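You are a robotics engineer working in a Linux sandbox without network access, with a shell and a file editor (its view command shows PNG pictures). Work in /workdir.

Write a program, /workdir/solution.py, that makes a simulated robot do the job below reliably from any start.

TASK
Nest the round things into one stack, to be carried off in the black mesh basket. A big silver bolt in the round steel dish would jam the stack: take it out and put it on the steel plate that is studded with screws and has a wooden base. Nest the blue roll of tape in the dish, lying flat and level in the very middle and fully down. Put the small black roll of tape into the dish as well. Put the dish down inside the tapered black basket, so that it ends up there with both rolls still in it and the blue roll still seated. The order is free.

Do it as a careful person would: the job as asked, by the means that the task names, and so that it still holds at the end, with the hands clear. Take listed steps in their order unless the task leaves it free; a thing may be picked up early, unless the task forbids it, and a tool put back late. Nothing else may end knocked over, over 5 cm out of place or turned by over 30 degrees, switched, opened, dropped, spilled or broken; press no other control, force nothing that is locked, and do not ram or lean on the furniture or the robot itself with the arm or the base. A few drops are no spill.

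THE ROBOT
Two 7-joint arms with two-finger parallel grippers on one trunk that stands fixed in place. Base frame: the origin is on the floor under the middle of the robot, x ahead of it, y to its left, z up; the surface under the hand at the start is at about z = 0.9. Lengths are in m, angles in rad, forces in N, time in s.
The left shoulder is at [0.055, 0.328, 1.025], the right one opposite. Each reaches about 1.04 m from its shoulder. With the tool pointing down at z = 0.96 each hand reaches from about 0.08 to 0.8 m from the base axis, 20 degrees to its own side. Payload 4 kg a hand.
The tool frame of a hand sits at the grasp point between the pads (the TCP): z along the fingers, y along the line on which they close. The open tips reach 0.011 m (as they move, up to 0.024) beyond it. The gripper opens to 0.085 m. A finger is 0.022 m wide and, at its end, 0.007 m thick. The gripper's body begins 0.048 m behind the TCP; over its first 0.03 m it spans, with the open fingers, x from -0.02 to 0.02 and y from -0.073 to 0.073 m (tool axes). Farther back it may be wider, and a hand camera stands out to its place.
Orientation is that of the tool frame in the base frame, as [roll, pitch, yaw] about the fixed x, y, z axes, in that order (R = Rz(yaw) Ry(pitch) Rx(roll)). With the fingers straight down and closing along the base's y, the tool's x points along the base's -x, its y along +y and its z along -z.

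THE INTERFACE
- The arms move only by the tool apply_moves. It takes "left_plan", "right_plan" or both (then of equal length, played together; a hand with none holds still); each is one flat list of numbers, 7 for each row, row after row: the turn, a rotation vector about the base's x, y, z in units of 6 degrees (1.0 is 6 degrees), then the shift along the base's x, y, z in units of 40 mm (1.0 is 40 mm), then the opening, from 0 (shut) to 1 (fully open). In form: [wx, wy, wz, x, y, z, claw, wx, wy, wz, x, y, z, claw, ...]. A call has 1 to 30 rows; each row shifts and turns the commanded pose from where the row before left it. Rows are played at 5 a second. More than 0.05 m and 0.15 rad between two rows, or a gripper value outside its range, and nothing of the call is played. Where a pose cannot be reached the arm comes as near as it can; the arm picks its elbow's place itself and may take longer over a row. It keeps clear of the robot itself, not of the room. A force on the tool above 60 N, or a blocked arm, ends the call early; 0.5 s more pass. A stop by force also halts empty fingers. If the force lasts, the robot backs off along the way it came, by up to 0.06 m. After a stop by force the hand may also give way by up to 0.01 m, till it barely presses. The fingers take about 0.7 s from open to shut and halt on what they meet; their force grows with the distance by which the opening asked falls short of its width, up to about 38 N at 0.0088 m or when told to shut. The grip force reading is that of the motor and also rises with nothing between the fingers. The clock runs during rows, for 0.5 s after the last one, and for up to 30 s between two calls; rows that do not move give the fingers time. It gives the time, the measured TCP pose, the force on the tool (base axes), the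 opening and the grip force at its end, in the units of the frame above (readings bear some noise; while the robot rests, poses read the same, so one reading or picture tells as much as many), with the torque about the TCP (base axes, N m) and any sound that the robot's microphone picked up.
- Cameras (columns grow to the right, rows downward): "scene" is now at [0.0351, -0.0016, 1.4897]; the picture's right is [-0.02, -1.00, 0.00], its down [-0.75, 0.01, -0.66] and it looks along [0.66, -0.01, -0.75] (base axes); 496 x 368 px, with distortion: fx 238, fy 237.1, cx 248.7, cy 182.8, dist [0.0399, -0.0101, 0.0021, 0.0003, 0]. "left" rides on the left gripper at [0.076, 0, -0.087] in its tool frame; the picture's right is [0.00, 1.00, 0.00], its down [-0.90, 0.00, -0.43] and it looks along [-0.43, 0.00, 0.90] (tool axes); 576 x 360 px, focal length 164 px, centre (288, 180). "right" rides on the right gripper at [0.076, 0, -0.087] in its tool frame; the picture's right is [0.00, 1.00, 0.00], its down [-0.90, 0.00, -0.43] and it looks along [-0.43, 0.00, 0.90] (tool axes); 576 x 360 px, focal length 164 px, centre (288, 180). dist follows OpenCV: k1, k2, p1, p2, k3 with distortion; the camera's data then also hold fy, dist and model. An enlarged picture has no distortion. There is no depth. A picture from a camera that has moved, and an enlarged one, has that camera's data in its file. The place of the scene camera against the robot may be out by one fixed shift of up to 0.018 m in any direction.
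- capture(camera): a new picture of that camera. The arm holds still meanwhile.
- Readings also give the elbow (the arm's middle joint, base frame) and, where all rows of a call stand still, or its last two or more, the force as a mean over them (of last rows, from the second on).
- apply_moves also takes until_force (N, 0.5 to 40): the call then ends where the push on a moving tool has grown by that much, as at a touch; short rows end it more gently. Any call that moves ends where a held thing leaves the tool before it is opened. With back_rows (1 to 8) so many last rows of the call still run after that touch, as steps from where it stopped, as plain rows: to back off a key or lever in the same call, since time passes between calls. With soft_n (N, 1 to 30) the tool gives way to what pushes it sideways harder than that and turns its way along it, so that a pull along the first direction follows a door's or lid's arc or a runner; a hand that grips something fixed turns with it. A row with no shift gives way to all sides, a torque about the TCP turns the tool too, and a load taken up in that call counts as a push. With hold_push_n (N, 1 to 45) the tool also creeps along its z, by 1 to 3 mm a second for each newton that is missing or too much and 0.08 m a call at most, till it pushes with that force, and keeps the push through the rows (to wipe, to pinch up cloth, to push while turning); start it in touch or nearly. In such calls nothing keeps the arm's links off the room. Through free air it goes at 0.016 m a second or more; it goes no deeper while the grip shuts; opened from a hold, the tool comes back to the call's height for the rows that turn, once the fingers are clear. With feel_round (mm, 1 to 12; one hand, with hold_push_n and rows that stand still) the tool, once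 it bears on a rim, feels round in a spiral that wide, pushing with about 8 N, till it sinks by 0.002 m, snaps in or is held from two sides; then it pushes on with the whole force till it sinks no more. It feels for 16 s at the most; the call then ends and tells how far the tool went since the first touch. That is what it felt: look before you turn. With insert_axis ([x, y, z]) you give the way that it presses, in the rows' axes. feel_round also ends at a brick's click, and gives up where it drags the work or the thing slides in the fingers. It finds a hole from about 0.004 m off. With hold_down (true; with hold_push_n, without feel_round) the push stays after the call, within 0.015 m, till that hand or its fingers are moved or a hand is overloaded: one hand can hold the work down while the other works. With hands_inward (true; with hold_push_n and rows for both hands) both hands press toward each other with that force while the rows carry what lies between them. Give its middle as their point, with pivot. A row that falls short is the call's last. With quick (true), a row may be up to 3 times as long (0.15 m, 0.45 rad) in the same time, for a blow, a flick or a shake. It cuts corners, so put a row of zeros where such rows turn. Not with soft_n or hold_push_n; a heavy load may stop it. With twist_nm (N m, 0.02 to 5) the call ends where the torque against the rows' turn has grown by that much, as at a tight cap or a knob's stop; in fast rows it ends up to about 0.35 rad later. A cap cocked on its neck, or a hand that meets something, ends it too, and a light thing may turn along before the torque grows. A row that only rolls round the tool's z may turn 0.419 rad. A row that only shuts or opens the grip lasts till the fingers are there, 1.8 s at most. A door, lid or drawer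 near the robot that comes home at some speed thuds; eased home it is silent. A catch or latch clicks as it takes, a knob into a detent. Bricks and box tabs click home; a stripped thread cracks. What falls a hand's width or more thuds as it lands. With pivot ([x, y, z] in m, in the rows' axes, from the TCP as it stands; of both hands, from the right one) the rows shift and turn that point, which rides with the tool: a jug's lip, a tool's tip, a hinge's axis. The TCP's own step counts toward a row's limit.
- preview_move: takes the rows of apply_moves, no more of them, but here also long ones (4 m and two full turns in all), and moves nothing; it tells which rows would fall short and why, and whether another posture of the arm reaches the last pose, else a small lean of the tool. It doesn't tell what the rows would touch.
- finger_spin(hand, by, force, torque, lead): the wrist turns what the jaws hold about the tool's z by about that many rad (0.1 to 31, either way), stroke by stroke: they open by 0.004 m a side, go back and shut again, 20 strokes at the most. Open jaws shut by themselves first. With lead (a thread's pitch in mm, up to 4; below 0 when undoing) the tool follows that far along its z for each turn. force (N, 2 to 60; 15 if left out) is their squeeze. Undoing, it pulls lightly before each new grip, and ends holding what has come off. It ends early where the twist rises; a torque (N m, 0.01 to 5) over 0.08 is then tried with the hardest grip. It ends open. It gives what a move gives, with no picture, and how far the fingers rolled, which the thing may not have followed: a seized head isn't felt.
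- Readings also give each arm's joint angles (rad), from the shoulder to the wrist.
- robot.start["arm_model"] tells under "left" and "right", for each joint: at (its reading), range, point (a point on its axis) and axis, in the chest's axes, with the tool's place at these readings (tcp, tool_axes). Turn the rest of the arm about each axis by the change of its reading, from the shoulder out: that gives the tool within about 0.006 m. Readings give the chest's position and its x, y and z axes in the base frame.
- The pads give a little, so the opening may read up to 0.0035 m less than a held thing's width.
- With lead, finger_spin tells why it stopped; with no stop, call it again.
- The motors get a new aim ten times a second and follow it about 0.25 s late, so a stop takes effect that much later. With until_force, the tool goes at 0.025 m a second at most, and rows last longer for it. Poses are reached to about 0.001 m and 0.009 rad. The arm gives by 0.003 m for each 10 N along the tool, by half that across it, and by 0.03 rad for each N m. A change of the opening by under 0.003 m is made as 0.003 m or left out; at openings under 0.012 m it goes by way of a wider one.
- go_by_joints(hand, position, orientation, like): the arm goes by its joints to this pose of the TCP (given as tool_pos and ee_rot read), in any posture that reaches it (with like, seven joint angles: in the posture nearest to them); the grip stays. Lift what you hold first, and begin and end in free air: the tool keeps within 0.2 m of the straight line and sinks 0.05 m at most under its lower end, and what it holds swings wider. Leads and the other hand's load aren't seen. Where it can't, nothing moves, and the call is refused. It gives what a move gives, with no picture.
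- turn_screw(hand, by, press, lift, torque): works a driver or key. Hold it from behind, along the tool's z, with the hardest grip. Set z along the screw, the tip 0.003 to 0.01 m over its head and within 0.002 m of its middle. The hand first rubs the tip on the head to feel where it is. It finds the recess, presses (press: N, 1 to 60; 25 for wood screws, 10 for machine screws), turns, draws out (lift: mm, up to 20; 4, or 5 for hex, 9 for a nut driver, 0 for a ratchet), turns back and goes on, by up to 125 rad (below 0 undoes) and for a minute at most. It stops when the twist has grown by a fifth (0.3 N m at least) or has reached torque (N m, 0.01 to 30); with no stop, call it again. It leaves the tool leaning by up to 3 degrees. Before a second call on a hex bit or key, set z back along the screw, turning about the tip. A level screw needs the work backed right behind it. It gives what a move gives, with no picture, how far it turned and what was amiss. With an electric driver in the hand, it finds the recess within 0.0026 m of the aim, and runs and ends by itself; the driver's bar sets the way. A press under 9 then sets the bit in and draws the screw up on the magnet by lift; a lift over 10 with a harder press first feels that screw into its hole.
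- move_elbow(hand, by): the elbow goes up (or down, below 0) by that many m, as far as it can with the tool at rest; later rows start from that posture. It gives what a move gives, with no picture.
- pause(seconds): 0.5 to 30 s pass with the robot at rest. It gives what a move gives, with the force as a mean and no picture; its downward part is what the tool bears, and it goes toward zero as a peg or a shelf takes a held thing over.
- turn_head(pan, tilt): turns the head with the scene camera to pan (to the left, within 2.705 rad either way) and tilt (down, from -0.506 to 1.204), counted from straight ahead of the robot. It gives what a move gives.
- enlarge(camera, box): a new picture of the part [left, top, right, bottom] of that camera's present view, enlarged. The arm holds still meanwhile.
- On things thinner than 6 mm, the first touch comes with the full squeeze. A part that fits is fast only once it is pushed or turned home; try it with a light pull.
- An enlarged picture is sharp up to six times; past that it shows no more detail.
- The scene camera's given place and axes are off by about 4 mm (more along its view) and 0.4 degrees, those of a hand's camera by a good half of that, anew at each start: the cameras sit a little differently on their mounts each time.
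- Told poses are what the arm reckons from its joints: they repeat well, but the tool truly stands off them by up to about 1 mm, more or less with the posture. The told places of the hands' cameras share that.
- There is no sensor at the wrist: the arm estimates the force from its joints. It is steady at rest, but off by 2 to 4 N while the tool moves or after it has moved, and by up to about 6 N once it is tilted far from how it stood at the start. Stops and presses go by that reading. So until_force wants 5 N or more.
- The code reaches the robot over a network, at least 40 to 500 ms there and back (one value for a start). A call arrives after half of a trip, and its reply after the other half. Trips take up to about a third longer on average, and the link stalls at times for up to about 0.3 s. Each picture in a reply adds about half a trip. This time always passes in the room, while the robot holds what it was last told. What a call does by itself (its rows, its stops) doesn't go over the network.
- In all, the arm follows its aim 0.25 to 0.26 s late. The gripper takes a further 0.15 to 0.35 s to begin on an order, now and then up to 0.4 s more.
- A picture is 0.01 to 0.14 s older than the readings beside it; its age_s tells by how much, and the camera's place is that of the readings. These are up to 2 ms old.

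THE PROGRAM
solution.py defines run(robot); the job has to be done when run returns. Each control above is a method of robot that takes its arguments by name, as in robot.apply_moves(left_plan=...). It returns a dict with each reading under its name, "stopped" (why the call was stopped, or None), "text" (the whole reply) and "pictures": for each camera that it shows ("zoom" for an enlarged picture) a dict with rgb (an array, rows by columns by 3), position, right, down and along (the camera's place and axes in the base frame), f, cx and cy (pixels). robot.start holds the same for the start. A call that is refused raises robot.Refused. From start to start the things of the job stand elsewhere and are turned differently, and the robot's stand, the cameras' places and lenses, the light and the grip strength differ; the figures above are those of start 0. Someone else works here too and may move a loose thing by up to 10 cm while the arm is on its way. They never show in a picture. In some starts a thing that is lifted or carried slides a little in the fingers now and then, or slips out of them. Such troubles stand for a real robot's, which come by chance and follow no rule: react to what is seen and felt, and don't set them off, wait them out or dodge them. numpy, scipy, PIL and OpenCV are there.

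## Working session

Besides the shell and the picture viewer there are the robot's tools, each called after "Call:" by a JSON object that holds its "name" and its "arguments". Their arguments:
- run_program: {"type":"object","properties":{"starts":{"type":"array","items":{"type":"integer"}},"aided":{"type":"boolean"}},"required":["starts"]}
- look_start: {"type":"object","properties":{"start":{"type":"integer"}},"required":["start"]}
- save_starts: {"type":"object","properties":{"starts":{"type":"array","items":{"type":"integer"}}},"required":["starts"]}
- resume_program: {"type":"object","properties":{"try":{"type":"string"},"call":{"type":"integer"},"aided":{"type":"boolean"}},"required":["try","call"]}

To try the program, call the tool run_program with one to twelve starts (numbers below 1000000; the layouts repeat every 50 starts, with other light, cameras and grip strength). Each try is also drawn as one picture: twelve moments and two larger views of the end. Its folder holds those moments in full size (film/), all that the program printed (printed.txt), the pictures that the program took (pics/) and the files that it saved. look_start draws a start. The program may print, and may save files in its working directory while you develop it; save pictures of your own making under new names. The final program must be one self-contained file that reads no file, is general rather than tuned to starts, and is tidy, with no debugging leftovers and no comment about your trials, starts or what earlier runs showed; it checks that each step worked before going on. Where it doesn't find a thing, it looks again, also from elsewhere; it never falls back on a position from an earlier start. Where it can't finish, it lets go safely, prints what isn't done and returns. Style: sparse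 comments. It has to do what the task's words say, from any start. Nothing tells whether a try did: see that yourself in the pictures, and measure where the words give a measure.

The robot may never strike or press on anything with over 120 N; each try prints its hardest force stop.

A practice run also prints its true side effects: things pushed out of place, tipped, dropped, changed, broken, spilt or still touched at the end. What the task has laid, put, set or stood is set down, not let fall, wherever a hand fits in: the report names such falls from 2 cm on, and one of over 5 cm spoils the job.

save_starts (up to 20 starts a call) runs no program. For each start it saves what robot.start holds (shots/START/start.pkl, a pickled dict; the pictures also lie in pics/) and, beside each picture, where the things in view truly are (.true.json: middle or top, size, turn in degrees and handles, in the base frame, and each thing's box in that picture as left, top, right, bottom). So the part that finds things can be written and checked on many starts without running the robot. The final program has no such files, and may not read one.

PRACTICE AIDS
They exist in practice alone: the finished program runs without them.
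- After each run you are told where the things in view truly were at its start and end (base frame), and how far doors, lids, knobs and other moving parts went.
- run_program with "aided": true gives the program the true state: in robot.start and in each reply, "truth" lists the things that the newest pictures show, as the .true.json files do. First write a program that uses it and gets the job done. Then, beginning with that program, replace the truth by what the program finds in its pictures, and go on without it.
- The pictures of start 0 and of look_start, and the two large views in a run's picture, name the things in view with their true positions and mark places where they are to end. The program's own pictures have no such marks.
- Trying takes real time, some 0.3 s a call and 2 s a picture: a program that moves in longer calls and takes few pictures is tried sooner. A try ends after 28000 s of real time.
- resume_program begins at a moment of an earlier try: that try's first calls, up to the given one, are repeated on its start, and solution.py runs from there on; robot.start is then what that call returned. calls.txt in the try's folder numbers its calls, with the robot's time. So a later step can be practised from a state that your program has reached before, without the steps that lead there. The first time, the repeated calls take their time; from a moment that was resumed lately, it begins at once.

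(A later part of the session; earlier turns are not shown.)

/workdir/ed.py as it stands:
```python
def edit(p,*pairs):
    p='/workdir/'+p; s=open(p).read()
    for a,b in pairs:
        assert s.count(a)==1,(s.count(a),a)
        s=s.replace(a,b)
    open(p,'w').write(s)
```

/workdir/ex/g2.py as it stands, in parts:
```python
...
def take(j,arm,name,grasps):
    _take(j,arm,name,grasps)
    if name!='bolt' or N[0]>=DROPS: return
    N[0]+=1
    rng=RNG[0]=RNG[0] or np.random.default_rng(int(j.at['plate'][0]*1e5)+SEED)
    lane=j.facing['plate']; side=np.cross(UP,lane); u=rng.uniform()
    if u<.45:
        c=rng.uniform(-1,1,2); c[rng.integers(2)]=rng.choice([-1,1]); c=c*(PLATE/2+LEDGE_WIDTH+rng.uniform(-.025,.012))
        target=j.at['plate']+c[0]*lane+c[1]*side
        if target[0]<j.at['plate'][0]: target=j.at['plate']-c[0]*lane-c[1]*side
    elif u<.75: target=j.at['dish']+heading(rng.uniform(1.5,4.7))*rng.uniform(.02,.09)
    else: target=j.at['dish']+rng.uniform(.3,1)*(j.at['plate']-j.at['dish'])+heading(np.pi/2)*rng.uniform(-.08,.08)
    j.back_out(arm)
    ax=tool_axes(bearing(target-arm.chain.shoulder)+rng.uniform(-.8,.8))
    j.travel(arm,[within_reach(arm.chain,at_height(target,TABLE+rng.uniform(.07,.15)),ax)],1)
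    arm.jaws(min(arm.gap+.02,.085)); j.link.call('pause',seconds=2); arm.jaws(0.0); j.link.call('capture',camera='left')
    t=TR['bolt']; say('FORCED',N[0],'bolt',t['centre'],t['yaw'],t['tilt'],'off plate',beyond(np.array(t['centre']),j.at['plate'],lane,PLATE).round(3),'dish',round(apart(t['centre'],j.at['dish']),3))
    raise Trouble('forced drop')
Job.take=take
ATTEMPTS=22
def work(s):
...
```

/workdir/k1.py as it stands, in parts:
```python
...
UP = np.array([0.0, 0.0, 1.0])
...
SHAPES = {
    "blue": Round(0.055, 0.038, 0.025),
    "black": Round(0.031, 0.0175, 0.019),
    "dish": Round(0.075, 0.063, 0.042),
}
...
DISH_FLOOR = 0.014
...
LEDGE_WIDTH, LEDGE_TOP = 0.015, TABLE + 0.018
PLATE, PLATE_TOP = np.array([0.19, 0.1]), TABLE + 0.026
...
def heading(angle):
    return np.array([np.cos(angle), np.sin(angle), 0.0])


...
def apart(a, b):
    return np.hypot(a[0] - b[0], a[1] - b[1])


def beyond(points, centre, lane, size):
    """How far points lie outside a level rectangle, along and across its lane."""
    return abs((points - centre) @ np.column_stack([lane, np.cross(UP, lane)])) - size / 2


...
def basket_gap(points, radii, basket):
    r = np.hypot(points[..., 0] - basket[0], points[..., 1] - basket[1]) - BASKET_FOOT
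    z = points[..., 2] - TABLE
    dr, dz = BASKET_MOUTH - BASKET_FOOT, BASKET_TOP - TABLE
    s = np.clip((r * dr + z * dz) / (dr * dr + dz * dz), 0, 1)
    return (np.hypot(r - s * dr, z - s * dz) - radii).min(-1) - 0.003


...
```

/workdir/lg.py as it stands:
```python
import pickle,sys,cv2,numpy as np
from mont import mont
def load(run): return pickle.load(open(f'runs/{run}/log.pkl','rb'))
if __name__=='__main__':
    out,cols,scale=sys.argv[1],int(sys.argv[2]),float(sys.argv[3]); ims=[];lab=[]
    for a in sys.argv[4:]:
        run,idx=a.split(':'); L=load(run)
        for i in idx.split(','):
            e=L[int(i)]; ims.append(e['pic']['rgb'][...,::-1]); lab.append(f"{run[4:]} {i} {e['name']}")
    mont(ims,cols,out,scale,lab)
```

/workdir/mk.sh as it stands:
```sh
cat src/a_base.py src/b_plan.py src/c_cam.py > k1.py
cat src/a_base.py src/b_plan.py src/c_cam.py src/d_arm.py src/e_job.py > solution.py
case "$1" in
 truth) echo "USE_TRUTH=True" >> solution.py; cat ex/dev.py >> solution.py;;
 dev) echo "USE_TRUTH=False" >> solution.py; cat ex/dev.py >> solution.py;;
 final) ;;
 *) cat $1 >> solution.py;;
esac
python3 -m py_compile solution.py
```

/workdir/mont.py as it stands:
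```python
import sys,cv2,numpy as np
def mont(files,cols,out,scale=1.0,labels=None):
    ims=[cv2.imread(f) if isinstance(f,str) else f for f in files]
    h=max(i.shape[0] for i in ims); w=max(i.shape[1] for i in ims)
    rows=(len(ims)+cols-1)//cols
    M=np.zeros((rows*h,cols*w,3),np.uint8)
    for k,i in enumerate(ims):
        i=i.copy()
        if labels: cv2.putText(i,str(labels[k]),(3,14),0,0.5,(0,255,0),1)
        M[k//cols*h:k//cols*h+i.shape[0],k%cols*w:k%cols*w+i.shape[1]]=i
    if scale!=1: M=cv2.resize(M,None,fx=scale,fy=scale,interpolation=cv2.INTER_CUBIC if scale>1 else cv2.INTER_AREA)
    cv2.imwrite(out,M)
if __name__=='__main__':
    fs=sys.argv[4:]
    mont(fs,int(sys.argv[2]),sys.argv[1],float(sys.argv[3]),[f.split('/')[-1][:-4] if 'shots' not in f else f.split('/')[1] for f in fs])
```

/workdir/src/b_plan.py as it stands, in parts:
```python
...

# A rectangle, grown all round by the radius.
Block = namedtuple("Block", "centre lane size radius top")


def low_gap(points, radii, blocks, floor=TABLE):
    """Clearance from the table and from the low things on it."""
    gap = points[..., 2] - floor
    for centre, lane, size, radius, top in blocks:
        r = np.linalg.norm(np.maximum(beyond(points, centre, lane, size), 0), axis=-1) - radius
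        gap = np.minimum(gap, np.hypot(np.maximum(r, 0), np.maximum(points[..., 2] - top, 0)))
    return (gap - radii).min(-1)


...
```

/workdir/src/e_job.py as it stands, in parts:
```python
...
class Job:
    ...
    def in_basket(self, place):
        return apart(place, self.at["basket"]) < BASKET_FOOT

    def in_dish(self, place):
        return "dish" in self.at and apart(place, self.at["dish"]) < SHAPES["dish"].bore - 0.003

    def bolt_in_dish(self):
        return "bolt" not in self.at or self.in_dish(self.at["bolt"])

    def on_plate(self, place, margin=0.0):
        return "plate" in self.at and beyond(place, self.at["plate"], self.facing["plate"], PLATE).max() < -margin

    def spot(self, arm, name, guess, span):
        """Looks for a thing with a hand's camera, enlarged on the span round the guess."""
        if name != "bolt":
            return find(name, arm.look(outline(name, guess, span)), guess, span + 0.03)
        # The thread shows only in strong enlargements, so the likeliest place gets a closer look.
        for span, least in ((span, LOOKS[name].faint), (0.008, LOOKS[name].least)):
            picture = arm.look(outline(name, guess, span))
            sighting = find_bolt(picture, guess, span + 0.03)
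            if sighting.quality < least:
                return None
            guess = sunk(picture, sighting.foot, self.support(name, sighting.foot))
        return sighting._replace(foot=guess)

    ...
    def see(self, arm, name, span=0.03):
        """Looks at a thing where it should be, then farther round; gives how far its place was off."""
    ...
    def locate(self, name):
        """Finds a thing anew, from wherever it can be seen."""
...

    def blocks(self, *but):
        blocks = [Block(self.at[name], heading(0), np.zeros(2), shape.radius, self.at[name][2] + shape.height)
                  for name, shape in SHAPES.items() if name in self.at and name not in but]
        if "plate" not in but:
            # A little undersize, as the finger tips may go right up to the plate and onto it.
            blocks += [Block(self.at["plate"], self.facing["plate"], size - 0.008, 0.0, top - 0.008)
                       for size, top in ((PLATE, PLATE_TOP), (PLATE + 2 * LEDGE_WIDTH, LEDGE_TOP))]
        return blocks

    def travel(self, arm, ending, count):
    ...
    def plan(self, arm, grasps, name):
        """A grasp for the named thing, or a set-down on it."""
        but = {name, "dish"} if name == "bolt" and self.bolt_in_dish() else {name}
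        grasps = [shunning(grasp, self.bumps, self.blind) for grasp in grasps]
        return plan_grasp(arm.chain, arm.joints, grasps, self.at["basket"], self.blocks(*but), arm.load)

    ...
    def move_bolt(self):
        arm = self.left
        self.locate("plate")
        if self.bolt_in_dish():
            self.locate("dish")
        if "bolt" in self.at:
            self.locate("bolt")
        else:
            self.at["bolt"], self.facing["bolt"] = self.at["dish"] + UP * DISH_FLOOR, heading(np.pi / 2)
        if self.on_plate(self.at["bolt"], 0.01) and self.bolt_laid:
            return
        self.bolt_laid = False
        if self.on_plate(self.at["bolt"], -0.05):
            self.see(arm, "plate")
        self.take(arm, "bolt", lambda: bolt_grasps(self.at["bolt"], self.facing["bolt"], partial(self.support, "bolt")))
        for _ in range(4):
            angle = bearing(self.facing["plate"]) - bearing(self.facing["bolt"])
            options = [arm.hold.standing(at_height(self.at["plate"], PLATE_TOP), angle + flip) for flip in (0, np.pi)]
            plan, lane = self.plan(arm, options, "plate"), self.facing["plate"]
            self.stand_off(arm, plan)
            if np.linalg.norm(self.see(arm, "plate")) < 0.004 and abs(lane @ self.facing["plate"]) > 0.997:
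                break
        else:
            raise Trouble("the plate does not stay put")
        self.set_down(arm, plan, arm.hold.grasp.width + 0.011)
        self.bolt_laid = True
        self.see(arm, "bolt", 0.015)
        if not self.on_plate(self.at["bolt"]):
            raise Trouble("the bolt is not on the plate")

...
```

```bash
cd /workdir; sed -n 78,86p runs/035_start23/trace.txt | cut -c1-120; python3 lg.py v/a.png 3 0.7 035_start23:24,26,41,45,66,68
```

```text
 137.2 find 78 bolt [ 0.7251 -0.4615  0.9   ] 0.05 | err [ 180. -521.  -19.] 55
 137.2 find 79 bolt [ 0.6968 -0.3376  0.9   ] 0.23 | err [ 152. -397.  -19.] -8
 137.2 find 80 bolt [ 0.5677 -0.6758  0.9   ] 0.07 | err [  23. -735.  -19.] -5
 137.2 find 81 bolt [ 0.8142 -0.4528  0.9   ] 0.06 | err [ 269. -512.  -19.] 58
 137.2 find 82 bolt [ 0.7215 -0.3251  0.9   ] 0.47 | err [ 176. -384.  -19.] 43
 137.2 find 83 bolt [ 0.7017 -0.3191  0.904 ] 0.47 | err [ 157. -378.  -15.] 34
 137.2 PRINT Setback: the left arm can't get there
 144.0 find 85 basket S [ 0.7102 -0.2507  0.8872] 0.59 | err [ 14.2  -5.7 -12.8] 0
 144.0 find 86 plate S [0.2353 0.195  0.9   ] 0.77 | err [-0.7 -6.   0. ] 0
```

View /workdir/v/a.png

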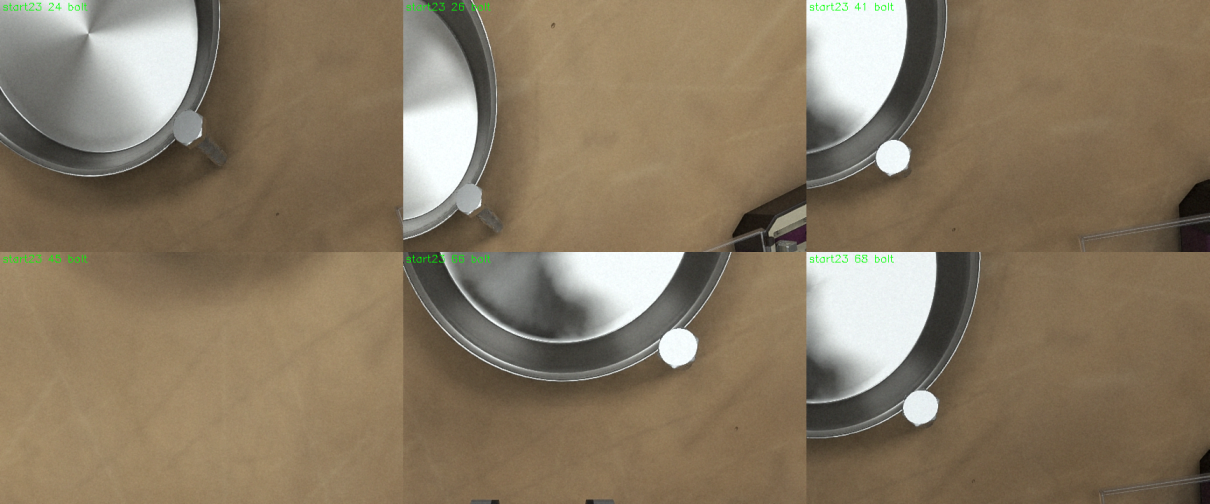

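```bash
cd /workdir; python3 - <<'E'
from ed import edit
edit('src/e_job.py',
 ('''            if sighting.quality < least:
                return None
''','''            through_mesh = basket_gap(np.linspace(picture["position"], sighting.foot), 0.0, self.at["basket"]) < 0.01
            if sighting.quality < least or through_mesh:
                return None
'''))
s=open('ex/g2.py').read()
s=s[:s.index('ATTEMPTS=22')]
open('ex/g3.py','w').write(s)
E
(echo "USE_TRUTH=False; DROPS=4; SEED=0"; cat ex/dev.py ex/g3.py; echo '
_w=Job.get_ready
def get_ready(s):
    global DROPS
    _w(s)
    if s.at["basket"][0]>.68: DROPS=1
Job.get_ready=get_ready') > ex/t_g3.py; sh mk.sh ex/t_g3.py
```

```text
(no output)
```

Call:
{"name": "run_program", "arguments": {"starts": [40,23], "aided": true}}

```text
start 40: the program ran to its end; ended at 1783 s after 841 calls; force stops 0; side effects: none; picture: runs/036_start40/film.png
truly, at the start (base frame, m): ten millimetre bolt middle [0.63, 0.09, 0.923], turned 90.0 degrees; steel test plate middle [0.246, 0.14, 0.916], turned 121.0 degrees; masking tape middle [0.806, 0.194, 0.912], turned -132.0 degrees; steel parts dish middle [0.63, 0.09, 0.921], turned 90.0 degrees; insulating tape middle [0.87, 0.032, 0.909], turned 47.0 degrees; waste paper basket middle [0.64, -0.292, 1.045], turned 23.0 degrees; gauge spindle middle [0.34, 0.409, 0.937], turned to 0.0 degrees (shut 0.0, open 122.0); red peak hand middle [0.334, 0.402, 0.932], turned to 0.0 degrees (shut 0.0, open 124.0); torque gauge middle [0.34, 0.41, 0.915], turned 90.0 degrees; purple case lid middle [0.333, -0.278, 0.909], turned to 190.6 degrees (shut 0.0, open 191.0); extension bar middle [0.273, -0.195, 0.932], turned -90.0 degrees; back cover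 screw middle [0.272, -0.502, 0.941], turned 90.0 degrees; ribbed cross-head bit middle [0.38, -0.161, 0.925], turned 90.0 degrees; hex socket screw middle [0.246, 0.193, 0.928], turned 121.0 degrees; bar clip middle [0.247, -0.188, 0.932], slid to -0.0 (shut 0.0, open 0.002); screwdriver set case middle [0.335, -0.176, 0.919], turned 90.0 degrees
truly, at the end (base frame, m): ten millimetre bolt middle [0.609, -0.335, 0.926], turned 51.0 degrees; steel test plate middle [0.246, 0.14, 0.916], turned 121.0 degrees; masking tape middle [0.637, -0.314, 0.938], turned 60.0 degrees; steel parts dish middle [0.634, -0.313, 0.925], turned -34.0 degrees; insulating tape middle [0.636, -0.307, 0.934], turned -10.0 degrees; waste paper basket middle [0.643, -0.302, 1.045], turned 21.0 degrees; front cover screw middle [0.328, -0.598, 0.941], turned 90.0 degrees; box cover plate middle [0.3, -0.55, 0.941], turned 90.0 degrees; die-cast box middle [0.3, -0.55, 0.92], turned 90.0 degrees; gauge spindle middle [0.34, 0.409, 0.937], turned to 0.0 degrees (shut 0.0, open 122.0); torque gauge middle [0.34, 0.41, 0.915], turned 90.0 degrees; ten millimetre washer middle [0.58, 0.565, 0.901], turned 115.0 degrees; ratchet screwdriver middle [0.173, -0.369, 0.916], turned -3.0 degrees; purple case lid middle [0.332, -0.279, 0.909], turned to 190.6 degrees (shut 0.0, open 191.0); yellow rag middle [0.47, -0.81, 0.903], its own corners [[0.615, -0.915, 0.902], [0.58, -0.678, 0.904], [0.327, -0.707, 0.901], [0.359, -0.951, 0.903]], 95% lying open; ratchet collar middle [0.177, -0.308, 0.917], turned to -0.0 degrees (shut -24.0, open 24.0)
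truly, parts that move: gauge spindle turns from 0 (shut) to 122 (open) degrees: 0 at the start, 0 to 0 on the way, 0 at the end; red peak hand turns from 0 (shut) to 124 (open) degrees: 0 at the start, 0 to 0 on the way, 0 at the end; purple case lid turns from 0 (shut) to 191 (open) degrees: 190.6 at the start, 190.6 to 190.6 on the way, 190.6 at the end; bar clip slides from 0 (shut) to 2 (open) mm: -0 at the start, -0 to -0 on the way, -0 at the end; clear bit cover turns from 0 (shut) to 200 (open) degrees: 200 at the start, 200 to 200 on the way, 200 at the end; ratchet collar turns from -24 (shut) to 24 (open) degrees: -0 at the start, -0 to -0 on the way, -0 at the end; magnetic bit holder turns from 0 (shut) to 360 (open) degrees: -0 at the start, -0 to -0 on the way, -0 at the end
Setback: the left arm was stopped: stopped in row 11 (left hand): the held thing left the tool; the commanded pose is now the measured one
Setback: forced drop
Setback: the left arm can't get there
Setback: the left arm can't get there
Setback: the left arm can't get there
Setback: the left arm can't get there
Setback: the left arm can't get there
Setback: the left arm can't get there
Setback: the left arm can't get there
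Setback: the left arm can't get there
Setback: the right arm was stopped: stopped in row 12 (right hand): the held thing left the tool; the commanded pose is now the measured one
Setback: the right arm was stopped: stopped in row 7 (right hand): the held thing left the tool; the commanded pose is now the measured one
Setback: the blue roll is not in the middle of the dish
Setback: the blue roll did not go down into the dish
Setback: the blue roll is not in the middle of the dish
Setback: the blue roll is not in the middle of the dish
Setback: the blue roll is not in the middle of the dish
Setback: the blue roll is not in the middle of the dish
Setback: the blue roll is not in the middle of the dish
Setback: the blue roll is not in the middle of the dish
Setback: the right arm was stopped: stopped in row 8 (right hand): the held thing left the tool; the commanded pose is now the measured one
Setback: the fingers did not get hold of the bolt
Setback: the fingers did not get hold of the bolt
Setback: the bolt does not stay put
Setback: the bolt does not stay put
Setback: the fingers did not get hold of the bolt
Setback: the fingers did not get hold of the bolt
Setback: the fingers did not get hold of the bolt
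Setback: the fingers did not get hold of the bolt
Setback: the fingers did not get hold of the bolt
Setback: the fingers did not get hold of the bolt
Not done: the bolt is not on the steel plate
Not done: the blue roll is not seated in the middle of the dish
  67.4 STOP stopped in row 11 (left hand): the held thing left the tool; the commanded  [0.63, 0.0949, 1.0344] [0.3666, -0.5494, 1.1198]
 388.0 STOP stopped in row 12 (right hand): the held thing left the tool; the commanded [0.3766, 0.546, 1.1197] [0.5882, -0.0417, 1.3085]
 425.6 STOP stopped in row 7 (right hand): the held thing left the tool; the commanded  [0.3766, 0.5459, 1.1197] [0.6371, -0.0288, 1.1733]
1141.7 STOP stopped in row 8 (right hand): the held thing left the tool; the commanded  [0.3763, 0.546, 1.1209] [0.5879, -0.0399, 1.1595]

start 23: the program ran to its end; ended at 738 s after 357 calls; force stops 0; side effects: none; picture: runs/036_start23/film.png
truly, at the start (base frame, m): ten millimetre bolt middle [0.63, 0.09, 0.923], turned 90.0 degrees; steel test plate middle [0.236, 0.201, 0.916], turned 34.0 degrees; masking tape middle [0.72, 0.307, 0.912], turned -179.0 degrees; steel parts dish middle [0.63, 0.09, 0.921], turned 90.0 degrees; insulating tape middle [0.863, -0.064, 0.909], turned 100.0 degrees; waste paper basket middle [0.63, -0.2, 1.045], turned 90.0 degrees; gauge spindle middle [0.34, 0.409, 0.937], turned to 0.0 degrees (shut 0.0, open 122.0); red peak hand middle [0.334, 0.402, 0.932], turned to 0.0 degrees (shut 0.0, open 124.0); torque gauge middle [0.34, 0.41, 0.915], turned 90.0 degrees; purple case lid middle [0.333, -0.278, 0.909], turned to 190.6 degrees (shut 0.0, open 191.0); big hex bolt middle [0.271, 0.256, 0.928], turned 34.0 degrees; shaft clip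 middle [0.298, -0.206, 0.925], slid to -0.0 (shut 0.0, open 0.002); hex socket screw middle [0.289, 0.203, 0.928], turned 34.0 degrees; extension bar middle [0.273, -0.195, 0.932], turned -90.0 degrees; back cover screw middle [0.272, -0.502, 0.941], turned 90.0 degrees; ribbed cross-head bit middle [0.38, -0.161, 0.925], turned 90.0 degrees
truly, at the end (base frame, m): ten millimetre bolt middle [0.234, 0.201, 0.936], turned 38.0 degrees; steel test plate middle [0.236, 0.201, 0.916], turned 34.0 degrees; masking tape middle [0.628, -0.191, 0.93], turned -178.0 degrees; steel parts dish middle [0.628, -0.191, 0.925], turned -47.0 degrees; insulating tape middle [0.629, -0.191, 0.927], turned 64.0 degrees; waste paper basket middle [0.63, -0.2, 1.045], turned 90.0 degrees; front cover screw middle [0.328, -0.598, 0.941], turned 90.0 degrees; box cover plate middle [0.3, -0.55, 0.941], turned 90.0 degrees; back cover screw middle [0.272, -0.502, 0.941], turned 90.0 degrees; die-cast box middle [0.3, -0.55, 0.92], turned 90.0 degrees; gauge spindle middle [0.34, 0.409, 0.937], turned to 0.0 degrees (shut 0.0, open 122.0); red peak hand middle [0.334, 0.402, 0.932], turned to 0.0 degrees (shut 0.0, open 124.0); sheared bolt head middle [0.47, 0.515, 0.905], turned 105.0 degrees; torque gauge middle [0.34, 0.41, 0.915], turned 90.0 degrees; snapped screw head middle [0.495, 0.575, 0.904], turned 130.0 degrees; ten millimetre nut middle [0.55, 0.515, 0.904], turned 90.0 degrees
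truly, parts that move: gauge spindle turns from 0 (shut) to 122 (open) degrees: 0 at the start, 0 to 0 on the way, 0 at the end; red peak hand turns from 0 (shut) to 124 (open) degrees: 0 at the start, 0 to 0 on the way, 0 at the end; purple case lid turns from 0 (shut) to 191 (open) degrees: 190.6 at the start, 190.6 to 190.6 on the way, 190.6 at the end; shaft clip slides from 0 (shut) to 2 (open) mm: -0 at the start, -0 to -0 on the way, -0 at the end; bar clip slides from 0 (shut) to 2 (open) mm: -0 at the start, -0 to -0 on the way, -0 at the end; clear bit cover turns from 0 (shut) to 200 (open) degrees: 200 at the start, 200 to 200 on the way, 200 at the end; ratchet collar turns from -24 (shut) to 24 (open) degrees: -0 at the start, -0 to -0 on the way, -0 at the end; magnetic bit holder turns from 0 (shut) to 360 (open) degrees: -0 at the start, -0 to -0 on the way, -0 at the end
Setback: the left arm was stopped: stopped in row 13 (left hand): the held thing left the tool; the commanded pose is now the measured one
Setback: forced drop
Setback: forced drop
Setback: forced drop
Setback: forced drop
Setback: the right arm was stopped: stopped in row 8 (right hand): the held thing left the tool; the commanded pose is now the measured one
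Setback: the basket is not in the right hand's view
Setback: the basket is nowhere to be seen
Setback: the right arm was stopped: stopped in row 8 (right hand): the held thing left the tool; the commanded pose is now the measured one
Setback: the right arm was stopped: stopped in row 4 (right hand): the held thing left the tool; the commanded pose is now the measured one
Setback: the left arm was stopped: stopped in row 11 (left hand): the held thing left the tool; the commanded pose is now the measured one
Done.
  57.5 STOP stopped in row 13 (left hand): the held thing left the tool; the commanded  [0.6294, 0.0947, 1.0366] [0.3647, -0.5459, 1.1204]
 338.4 STOP stopped in row 8 (right hand): the held thing left the tool; the commanded  [0.3657, 0.5459, 1.1198] [0.5616, 0.0344, 1.2319]
 442.6 STOP stopped in row 8 (right hand): the held thing left the tool; the commanded  [0.3657, 0.5459, 1.1199] [0.5549, 0.0203, 1.2315]
 492.6 STOP stopped in row 4 (right hand): the held thing left the tool; the commanded  [0.3657, 0.5459, 1.1199] [0.6355, -0.1654, 1.0041]
 548.7 STOP stopped in row 11 (left hand): the held thing left the tool; the commanded  [0.6153, 0.1343, 1.0222] [0.3653, -0.5462, 1.1191]
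```

```bash
cd /workdir; grep -vE "basket S|plate S|check_hold" runs/036_start40/trace.txt | cut -c1-125 | sed -n '12,200p' | awk '!/find [0-9]+ bolt/ || /0\.[4-9][0-9]* \| err/' | sed -n 1,42p
```

```text
  58.1 find 19 bolt [0.6305 0.0955 0.914 ] 0.72 | err [1. 6. 0.] 0
  62.4 feel left short 0.0001 F [0.6 0.7 0.7] o 0.03
  64.5 pinch bolt o 0.0096 41.4
  67.4 STOP stopped in row 11 (left hand): the held thing left the tool; the commanded  [0.63, 0.0949, 1.0344] [0.3666, -0.54
  67.4 PRINT Setback: the left arm was stopped: stopped in row 11 (left hand): the held thing left the tool; the commanded po
  79.0 find 25 dish S [0.6225 0.0803 0.9   ] 0.36 | err [-7.5 -9.7  0. ] 0
  88.0 find 29 bolt [0.6391 0.127  0.914 ] 0.7 | err [-1.  6.  2.] 3
  88.0 find 30 bolt [0.6379 0.1278 0.914 ] 0.72 | err [-2.  7.  2.] 6
  95.3 stand_off left az 0 tilt 0 o 0.030 price -1.25
  95.3 find 31 bolt [0.6384 0.1248 0.914 ] 0.72 | err [-2.  4.  2.] 3
  95.3 find 32 bolt [0.6384 0.1248 0.914 ] 0.73 | err [-2.  4.  2.] 3
  99.6 find 33 bolt [0.6382 0.1258 0.914 ] 0.74 | err [-2.  5.  2.] 6
  99.6 find 34 bolt [0.6382 0.1258 0.914 ] 0.74 | err [-2.  5.  2.] 3
 104.1 feel left short 0.0001 F [-0.3  0.2  0.7] o 0.03
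 106.2 pinch bolt o 0.01 41.3
 122.2 FORCED 1 bolt [0.581, 0.125, 0.939] 128.0 70 off plate [0.081 0.229] dish 0.061
 122.2 PRINT Setback: forced drop
 138.9 find 40 bolt [0.5788 0.1215 0.9   ] 0.74 | err [ -2.  -3. -30.] 7
 138.9 find 41 bolt [0.5781 0.1222 0.9   ] 0.75 | err [ -3.  -3. -30.] 7
 138.9 PRINT Setback: the left arm can't get there
 152.2 find 47 bolt [0.5824 0.1286 0.9   ] 0.75 | err [  1.   4. -30.] -5
 152.2 find 48 bolt [0.5824 0.1286 0.9   ] 0.75 | err [  1.   4. -30.] -5
 152.2 PRINT Setback: the left arm can't get there
 165.7 find 54 bolt [0.5822 0.1272 0.9   ] 0.75 | err [  1.   2. -30.] -2
 165.7 find 55 bolt [0.5816 0.128  0.9   ] 0.75 | err [  1.   3. -30.] -2
 165.7 PRINT Setback: the left arm can't get there
 179.1 find 61 bolt [0.5822 0.1272 0.9   ] 0.75 | err [  1.   2. -30.] -2
 179.1 find 62 bolt [0.5816 0.128  0.9   ] 0.75 | err [  1.   3. -30.] -2
 179.1 PRINT Setback: the left arm can't get there
 192.5 find 68 bolt [0.5824 0.1286 0.9   ] 0.75 | err [  1.   4. -30.] -2
 192.5 find 69 bolt [0.5816 0.128  0.9   ] 0.75 | err [  1.   3. -30.] -2
 192.5 PRINT Setback: the left arm can't get there
 205.9 find 75 bolt [0.5822 0.1272 0.9   ] 0.75 | err [  1.   2. -30.] -2
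 205.9 find 76 bolt [0.5816 0.128  0.9   ] 0.75 | err [  1.   3. -30.] -2
 205.9 PRINT Setback: the left arm can't get there
 219.2 find 82 bolt [0.5822 0.1272 0.9   ] 0.76 | err [  1.   2. -30.] -2
 219.2 find 83 bolt [0.5816 0.128  0.9   ] 0.76 | err [  1.   3. -30.] -2
 219.2 PRINT Setback: the left arm can't get there
 232.7 find 89 bolt [0.5824 0.1286 0.9   ] 0.75 | err [  1.   4. -30.] -2
 232.7 find 90 bolt [0.5816 0.128  0.9   ] 0.75 | err [  1.   3. -30.] -2
 232.7 PRINT Setback: the left arm can't get there
 239.2 find 93 dish S [0.6228 0.0803 0.9   ] 0.34 | err [-7.2 -9.7  0. ] 0
```

```bash
cd /workdir; awk '$1>325 && $1<445' runs/036_start23/trace.txt | cut -c1-135
```

```text
 327.5 find 89 dish H [0.6294 0.0902 0.9011] 0.42 | err [-0.6  0.2  1.1] 0
 330.7 feel right short -0.0007 F [0.4 0.5 1. ] o 0.0281
 332.6 pinch dish o 0.0044 28.3
 335.9 check_hold o 0.0044
 338.4 STOP stopped in row 8 (right hand): the held thing left the tool; the commanded  [0.3657, 0.5459, 1.1198] [0.5616, 0.0344, 1.231
 338.4 ['heard: thud']
 338.4 PRINT Setback: the right arm was stopped: stopped in row 8 (right hand): the held thing left the tool; the commanded pose is now
 349.3 find 91 basket S [ 0.643  -0.2048  0.8866] 0.56 | err [ 13.   -4.8 -13.4] 0
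 349.3 find 92 dish S [0.6273 0.054  0.9   ] 0.36 | err [-6.7 -3.   0. ] 0
 349.3 find 93 dish S [0.6273 0.0532 0.9   ] 0.31 | err [-6.7 -3.8  0. ] 0
 360.7 stand_off right az 7 tilt 18 o 0.028 price -1.38
 360.7 find 94 dish H [0.6321 0.0563 0.9019] 0.46 | err [-1.9 -0.7  1.9] 0
 363.8 find 95 dish H [0.6323 0.0564 0.9011] 0.42 | err [-1.7 -0.6  1.1] 0
 367.0 feel right short -0.0003 F [0.3 0.5 1.9] o 0.0281
 368.8 pinch dish o 0.0052 29.5
 372.3 check_hold o 0.0052
 378.5 find 96 basket H None None | err [0.63, -0.2, 1.045] 0
 378.5 find 97 basket H None None | err [0.63, -0.2, 1.045] 0
 378.5 PRINT Setback: the basket is not in the right hand's view
 389.4 stand_off right az -12 tilt 18 o 0.005 price -1.37
 389.4 check_hold o 0.0048
 394.5 feel right short 0.0047 F [-4.6 -2.7  5.3] o 0.0048
 411.7 find 99 basket S [ 0.6435 -0.2046  0.8863] 0.57 | err [ 13.5  -4.6 -13.7] 0
 416.9 PRINT Setback: the basket is nowhere to be seen
 418.9 find 105 basket S [ 0.644  -0.2051  0.8861] 0.57 | err [ 14.   -5.1 -13.9] 0
 418.9 find 106 dish S [0.623  0.0515 0.9   ] 0.36 | err [-6.  -2.5  0. ] 0
 418.9 find 107 dish S [0.6232 0.0504 0.9   ] 0.31 | err [-5.8 -3.6  0. ] 0
 428.6 stand_off right az 7 tilt 18 o 0.028 price -1.38
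 428.6 find 108 dish H [0.6278 0.0537 0.9017] 0.47 | err [-1.2 -0.3  1.7] 0
 431.7 find 109 dish H [0.6281 0.0538 0.901 ] 0.42 | err [-0.9 -0.2  1. ] 0
 434.9 feel right short -0.0001 F [0.7 0.8 2. ] o 0.0281
 436.6 pinch dish o 0.0027 25.9
 440.1 check_hold o 0.0027
 442.6 STOP stopped in row 8 (right hand): the held thing left the tool; the commanded  [0.3657, 0.5459, 1.1199] [0.5549, 0.0203, 1.231
 442.6 ['heard: thud']
 442.6 PRINT Setback: the right arm was stopped: stopped in row 8 (right hand): the held thing left the tool; the commanded pose is now
```

```bash
cd /workdir; python3 lg.py v/a.png 3 0.7 036_start40:40,47,48 036_start23:96,97,89; grep -l "basket is not in" runs/*/printed.txt | wc -l; ls runs | wc -l
```

```text
1
112
```

View /workdir/v/a.png

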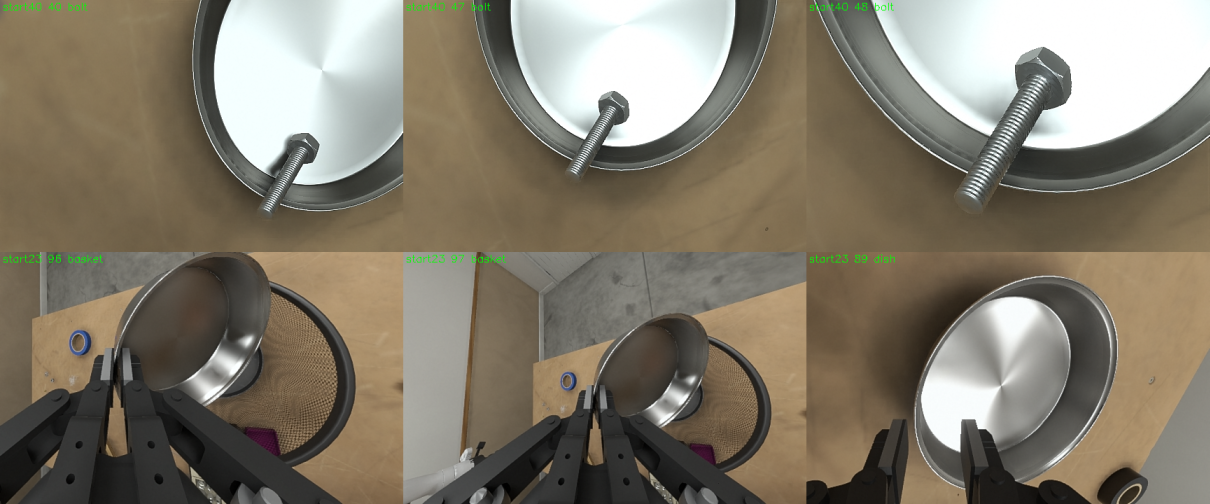

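```bash
cd /workdir; python3 - <<'E'
from ed import edit
edit('src/b_plan.py',
 ('''# A rectangle, grown all round by the radius.
Block = namedtuple("Block", "centre lane size radius top")
''','''# A rectangle, grown all round by the radius, and hollow out to the bore.
Block = namedtuple("Block", "centre lane size radius bore top")
'''),
 ('''    for centre, lane, size, radius, top in blocks:
        r = np.linalg.norm(np.maximum(beyond(points, centre, lane, size), 0), axis=-1) - radius
        gap = np.minimum(gap, np.hypot(np.maximum(r, 0), np.maximum(points[..., 2] - top, 0)))
''','''    for centre, lane, size, radius, bore, top in blocks:
        r = np.linalg.norm(np.maximum(beyond(points, centre, lane, size), 0), axis=-1)
        aside = np.maximum(r - radius, np.maximum(bore - r, 0))
        gap = np.minimum(gap, np.hypot(aside, np.maximum(points[..., 2] - top, 0)))
'''))
edit('src/e_job.py',
 ('''< SHAPES["dish"].bore - 0.003''','''< SHAPES["dish"].radius - 0.005'''),
 ('''    def blocks(self, *but):
        blocks = [Block(self.at[name], heading(0), np.zeros(2), shape.radius, self.at[name][2] + shape.height)
                  for name, shape in SHAPES.items() if name in self.at and name not in but]
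        if "plate" not in but:
            # A little undersize, as the finger tips may go right up to the plate and onto it.
            blocks += [Block(self.at["plate"], self.facing["plate"], size - 0.008, 0.0, top - 0.008)
                       for size, top in ((PLATE, PLATE_TOP), (PLATE + 2 * LEDGE_WIDTH, LEDGE_TOP))]
        return blocks
''','''    def blocks(self, but):
        """What the hand keeps off, less the leeway for finger tips to reach the plate and the dish's inner wall."""
        leeway = 0.008
        blocks = [Block(self.at[name], heading(0), np.zeros(2), radius, (radius + leeway) * (name == "dish"),
                        self.at[name][2] + height)
                  for name, (radius, _, height) in SHAPES.items() if name in self.at and name != but]
        if but != "plate":
            blocks += [Block(self.at["plate"], self.facing["plate"], size - leeway, 0.0, 0.0, top - leeway)
                       for size, top in ((PLATE, PLATE_TOP), (PLATE + 2 * LEDGE_WIDTH, LEDGE_TOP))]
        return blocks
'''),
 ('''        but = {name, "dish"} if name == "bolt" and self.bolt_in_dish() else {name}
''',''),
 ('self.blocks(*but)','self.blocks(name)'),
 ('''        if self.bolt_in_dish():
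            self.locate("dish")
        if "bolt" in self.at:
            self.locate("bolt")
        else:
            self.at["bolt"], self.facing["bolt"] = self.at["dish"] + UP * DISH_FLOOR, heading(np.pi / 2)
        if self.on_plate(self.at["bolt"], 0.01) and self.bolt_laid:
            return
        self.bolt_laid = False
        if self.on_plate(self.at["bolt"], -0.05):
            self.see(arm, "plate")
''','''        if self.bolt_in_dish():
            self.locate("dish")
        if "bolt" in self.at:
            self.locate("bolt")
            if self.bolt_laid and self.on_plate(self.at["bolt"], 0.01):
                return
            if self.on_plate(self.at["bolt"], -0.05):
                self.see(arm, "plate")
            if apart(self.at["bolt"], self.at["dish"]) < 0.12 and not self.in_basket(self.at["dish"]):
                self.see(arm, "dish")
        else:
            self.at["bolt"], self.facing["bolt"] = self.at["dish"] + UP * DISH_FLOOR, heading(np.pi / 2)
        self.bolt_laid = False
'''))
s=open('ex/g2.py').read()
s=s.replace("if u<.45:","if u<PU:").replace("elif u<.75: target=j.at['dish']+heading(rng.uniform(1.5,4.7))*rng.uniform(.02,.09)","elif u<1: target=j.at['dish']+heading(rng.uniform(0,6.3))*rng.uniform(.025,.065)")
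s=s.replace("ATTEMPTS=22","ATTEMPTS=DROPS+7")
open('ex/g4.py','w').write(s)
E
(echo "USE_TRUTH=False; DROPS=7; SEED=1; PU=0"; cat ex/dev.py ex/g4.py) > ex/t_g4.py; sh mk.sh ex/t_g4.py
```

```text
(no output)
```

Call:
{"name": "run_program", "arguments": {"starts": [3,14,27], "aided": true}}

```text
start 3: the program ran to its end; ended at 412 s after 262 calls; force stops 0; side effects: none; picture: runs/037_start3/film.png
truly, at the start (base frame, m): ten millimetre bolt middle [0.63, 0.09, 0.923], turned 90.0 degrees; steel test plate middle [0.287, 0.099, 0.916], turned 83.0 degrees; masking tape middle [0.822, 0.303, 0.912], turned -85.0 degrees; steel parts dish middle [0.63, 0.09, 0.921], turned 90.0 degrees; insulating tape middle [0.835, 0.078, 0.909], turned 15.0 degrees; waste paper basket middle [0.616, -0.271, 1.045], turned -99.0 degrees; gauge spindle middle [0.34, 0.409, 0.937], turned to 0.0 degrees (shut 0.0, open 122.0); red peak hand middle [0.334, 0.402, 0.932], turned to 0.0 degrees (shut 0.0, open 124.0); torque gauge middle [0.34, 0.41, 0.915], turned 90.0 degrees; purple case lid middle [0.333, -0.278, 0.909], turned to 190.6 degrees (shut 0.0, open 191.0); extension bar middle [0.273, -0.195, 0.932], turned -90.0 degrees; back cover screw middle [0.272, -0.502, 0.941], turned 90.0 degrees; ribbed cross-head bit middle [0.38, -0.161, 0.925], turned 90.0 degrees; screwdriver set case middle [0.335, -0.176, 0.919], turned 90.0 degrees; seven millimetre socket middle [0.298, -0.167, 0.923], turned 79.0 degrees; hex socket screw middle [0.32, 0.14, 0.928], turned 83.0 degrees
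truly, at the end (base frame, m): ten millimetre bolt middle [0.289, 0.105, 0.938], turned -84.0 degrees; steel test plate middle [0.287, 0.099, 0.916], turned 83.0 degrees; masking tape middle [0.822, 0.303, 0.912], turned -85.0 degrees; steel parts dish middle [0.626, 0.095, 0.921], turned 98.0 degrees; insulating tape middle [0.835, 0.078, 0.909], turned 15.0 degrees; waste paper basket middle [0.616, -0.271, 1.045], turned -99.0 degrees; box cover plate middle [0.3, -0.55, 0.941], turned 90.0 degrees; die-cast box middle [0.3, -0.55, 0.92], turned 90.0 degrees; gauge spindle middle [0.34, 0.409, 0.937], turned to 0.0 degrees (shut 0.0, open 122.0); torque gauge middle [0.34, 0.41, 0.915], turned 90.0 degrees; ten millimetre nut middle [0.55, 0.515, 0.904], turned 90.0 degrees; ten millimetre washer middle [0.58, 0.565, 0.901], turned 115.0 degrees; ratchet screwdriver middle [0.173, -0.369, 0.916], turned -3.0 degrees; purple case lid middle [0.333, -0.278, 0.909], turned to 190.6 degrees (shut 0.0, open 191.0); yellow rag middle [0.47, -0.81, 0.903], its own corners [[0.615, -0.915, 0.902], [0.58, -0.678, 0.904], [0.327, -0.707, 0.901], [0.359, -0.951, 0.903]], 95% lying open; ratchet collar middle [0.177, -0.308, 0.917], turned to -0.0 degrees (shut -24.0, open 24.0)
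truly, parts that move: gauge spindle turns from 0 (shut) to 122 (open) degrees: 0 at the start, 0 to 0 on the way, 0 at the end; red peak hand turns from 0 (shut) to 124 (open) degrees: 0 at the start, 0 to 0 on the way, 0 at the end; purple case lid turns from 0 (shut) to 191 (open) degrees: 190.6 at the start, 190.6 to 190.6 on the way, 190.6 at the end; clear bit cover turns from 0 (shut) to 200 (open) degrees: 200 at the start, 200 to 200 on the way, 200 at the end; ratchet collar turns from -24 (shut) to 24 (open) degrees: -0 at the start, -0 to -0 on the way, -0 at the end
Setback: forced drop
Setback: the bolt is not in the left hand's view
Setback: forced drop
Setback: forced drop
Setback: forced drop
Setback: forced drop
Setback: forced drop
Setback: forced drop
Not done: the dish is not in the basket
Not done: the blue roll is not seated in the middle of the dish
Not done: the black roll is not in the dish

start 14: the program ran to its end; ended at 571 s after 309 calls; force stops 0; side effects: none; picture: runs/037_start14/film.png
truly, at the start (base frame, m): ten millimetre bolt middle [0.63, 0.09, 0.923], turned 90.0 degrees; steel test plate middle [0.255, 0.073, 0.916], turned 173.0 degrees; masking tape middle [0.835, 0.338, 0.912], turned 33.0 degrees; steel parts dish middle [0.63, 0.09, 0.921], turned 90.0 degrees; insulating tape middle [0.837, 0.177, 0.909], turned -150.0 degrees; waste paper basket middle [0.635, -0.175, 1.045], turned 3.0 degrees; gauge spindle middle [0.34, 0.409, 0.937], turned to 0.0 degrees (shut 0.0, open 122.0); red peak hand middle [0.334, 0.402, 0.932], turned to 0.0 degrees (shut 0.0, open 124.0); torque gauge middle [0.34, 0.41, 0.915], turned 90.0 degrees; purple case lid middle [0.333, -0.278, 0.909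], turned to 190.6 degrees (shut 0.0, open 191.0); extension bar middle [0.273, -0.195, 0.932], turned -90.0 degrees; back cover screw middle [0.272, -0.502, 0.941], turned 90.0 degrees; ribbed cross-head bit middle [0.38, -0.161, 0.925], turned 90.0 degrees; screwdriver set case middle [0.335, -0.176, 0.919], turned 90.0 degrees; seven millimetre socket middle [0.298, -0.167, 0.923], turned 79.0 degrees; cross-head bit middle [0.357, -0.139, 0.925], turned 90.0 degrees
truly, at the end (base frame, m): ten millimetre bolt middle [0.254, 0.075, 0.935], turned -7.0 degrees; steel test plate middle [0.255, 0.073, 0.916], turned 173.0 degrees; masking tape middle [0.835, 0.338, 0.912], turned 33.0 degrees; steel parts dish middle [0.636, 0.073, 0.921], turned 77.0 degrees; insulating tape middle [0.837, 0.177, 0.909], turned -150.0 degrees; waste paper basket middle [0.635, -0.175, 1.045], turned 3.0 degrees; box cover plate middle [0.3, -0.55, 0.941], turned 90.0 degrees; die-cast box middle [0.3, -0.55, 0.92], turned 90.0 degrees; gauge spindle middle [0.34, 0.409, 0.937], turned to 0.0 degrees (shut 0.0, open 122.0); red peak hand middle [0.334, 0.402, 0.932], turned to 0.0 degrees (shut 0.0, open 124.0); sheared bolt head middle [0.47, 0.515, 0.905], turned 105.0 degrees; torque gauge middle [0.34, 0.41, 0.915], turned 90.0 degrees; ten millimetre nut middle [0.55, 0.515, 0.904], turned 90.0 degrees; ten millimetre washer middle [0.58, 0.565, 0.901], turned 115.0 degrees; ratchet screwdriver middle [0.173, -0.369, 0.916], turned -3.0 degrees; purple case lid middle [0.333, -0.278, 0.909], turned to 190.6 degrees (shut 0.0, open 191.0)
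truly, parts that move: gauge spindle turns from 0 (shut) to 122 (open) degrees: 0 at the start, 0 to 0 on the way, 0 at the end; red peak hand turns from 0 (shut) to 124 (open) degrees: 0 at the start, 0 to 0 on the way, 0 at the end; purple case lid turns from 0 (shut) to 191 (open) degrees: 190.6 at the start, 190.6 to 190.6 on the way, 190.6 at the end; clear bit cover turns from 0 (shut) to 200 (open) degrees: 200 at the start, 200 to 200 on the way, 200 at the end; ratchet collar turns from -24 (shut) to 24 (open) degrees: -0 at the start, -0 to -0 on the way, -0 at the end; magnetic bit holder turns from 0 (shut) to 360 (open) degrees: -0 at the start, -0 to -0 on the way, -0 at the end
Setback: forced drop
Setback: the bolt is not in the left hand's view
Setback: forced drop
Setback: forced drop
Setback: forced drop
Setback: forced drop
Setback: forced drop
Setback: forced drop
Setback: the fingers did not get hold of the bolt
Setback: the fingers did not get hold of the bolt
Not done: the dish is not in the basket
Not done: the blue roll is not seated in the middle of the dish
Not done: the black roll is not in the dish

start 27: the program ran to its end; ended at 656 s after 327 calls; force stops 0; side effects: none; picture: runs/037_start27/film.png
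truly, at the start (base frame, m): ten millimetre bolt middle [0.68, 0.04, 0.923], turned 90.0 degrees; steel test plate middle [0.323, 0.061, 0.916], turned -55.0 degrees; masking tape middle [0.868, 0.274, 0.912], turned -70.0 degrees; steel parts dish middle [0.68, 0.04, 0.921], turned 90.0 degrees; insulating tape middle [0.869, -0.276, 0.909], turned 53.0 degrees; waste paper basket middle [0.662, -0.298, 1.045], turned 89.0 degrees; gauge spindle middle [0.39, 0.359, 0.937], turned to 0.0 degrees (shut 0.0, open 122.0); red peak hand middle [0.384, 0.352, 0.932], turned to 0.0 degrees (shut 0.0, open 124.0); torque gauge middle [0.39, 0.36, 0.915], turned 90.0 degrees; purple case lid middle [0.383, -0.328, 0.909], turned to 190.6 degrees (shut 0.0, open 191.0); extension bar middle [0.323, -0.245, 0.932], turned -90.0 degrees; seven millimetre socket middle [0.348, -0.217, 0.923], turned 79.0 degrees; six millimetre socket middle [0.322, -0.217, 0.923], turned 92.0 degrees; screwdriver set case middle [0.385, -0.226, 0.919], turned 90.0 degrees; eight millimetre socket middle [0.348, -0.201, 0.923], turned 116.0 degrees; five millimetre socket middle [0.296, -0.217, 0.923], turned 105.0 degrees
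truly, at the end (base frame, m): ten millimetre bolt middle [0.327, 0.061, 0.936], turned -51.0 degrees; steel test plate middle [0.323, 0.061, 0.916], turned -55.0 degrees; masking tape middle [0.868, 0.274, 0.912], turned -70.0 degrees; steel parts dish middle [0.694, 0.048, 0.921], turned 107.0 degrees; insulating tape middle [0.869, -0.276, 0.909], turned 53.0 degrees; waste paper basket middle [0.662, -0.298, 1.045], turned 89.0 degrees; box cover plate middle [0.35, -0.6, 0.941], turned 90.0 degrees; front cover screw middle [0.378, -0.648, 0.941], turned 90.0 degrees; die-cast box middle [0.35, -0.6, 0.92], turned 90.0 degrees; gauge spindle middle [0.39, 0.359, 0.937], turned to 0.0 degrees (shut 0.0, open 122.0); red peak hand middle [0.384, 0.352, 0.932], turned to 0.0 degrees (shut 0.0, open 124.0); torque gauge middle [0.39, 0.36, 0.915], turned 90.0 degrees; ratchet screwdriver middle [0.223, -0.419, 0.916], turned -3.0 degrees; purple case lid middle [0.383, -0.328, 0.909], turned to 190.6 degrees (shut 0.0, open 191.0); ratchet collar middle [0.227, -0.358, 0.917], turned to -0.0 degrees (shut -24.0, open 24.0); magnetic bit holder middle [0.229, -0.311, 0.919], turned to -0.0 degrees (shut 0.0, open 360.0)
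truly, parts that move: gauge spindle turns from 0 (shut) to 122 (open) degrees: 0 at the start, 0 to 0 on the way, 0 at the end; red peak hand turns from 0 (shut) to 124 (open) degrees: 0 at the start, 0 to 0 on the way, 0 at the end; purple case lid turns from 0 (shut) to 191 (open) degrees: 190.6 at the start, 190.6 to 190.6 on the way, 190.6 at the end; magnetic bit holder turns from 0 (shut) to 360 (open) degrees: -0 at the start, -0 to -0 on the way, -0 at the end; ratchet collar turns from -24 (shut) to 24 (open) degrees: -0 at the start, -0 to -0 on the way, -0 at the end; clear bit cover turns from 0 (shut) to 200 (open) degrees: 200 at the start, 200 to 200 on the way, 200 at the end
Setback: forced drop
Setback: forced drop
Setback: the fingers did not get hold of the bolt
Setback: the fingers did not get hold of the bolt
Setback: forced drop
Setback: the fingers did not get hold of the bolt
Setback: forced drop
Setback: forced drop
Setback: the bolt is not in the left hand's view
Setback: forced drop
Setback: forced drop
Not done: the dish is not in the basket
Not done: the blue roll is not seated in the middle of the dish
Not done: the black roll is not in the dish
 316.7 STOP stopped in row 3 (left hand): the held thing left the tool; the commanded p [0.7274, 0.0437, 0.9492] [0.3671, -0.5494, 1.1197]
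```

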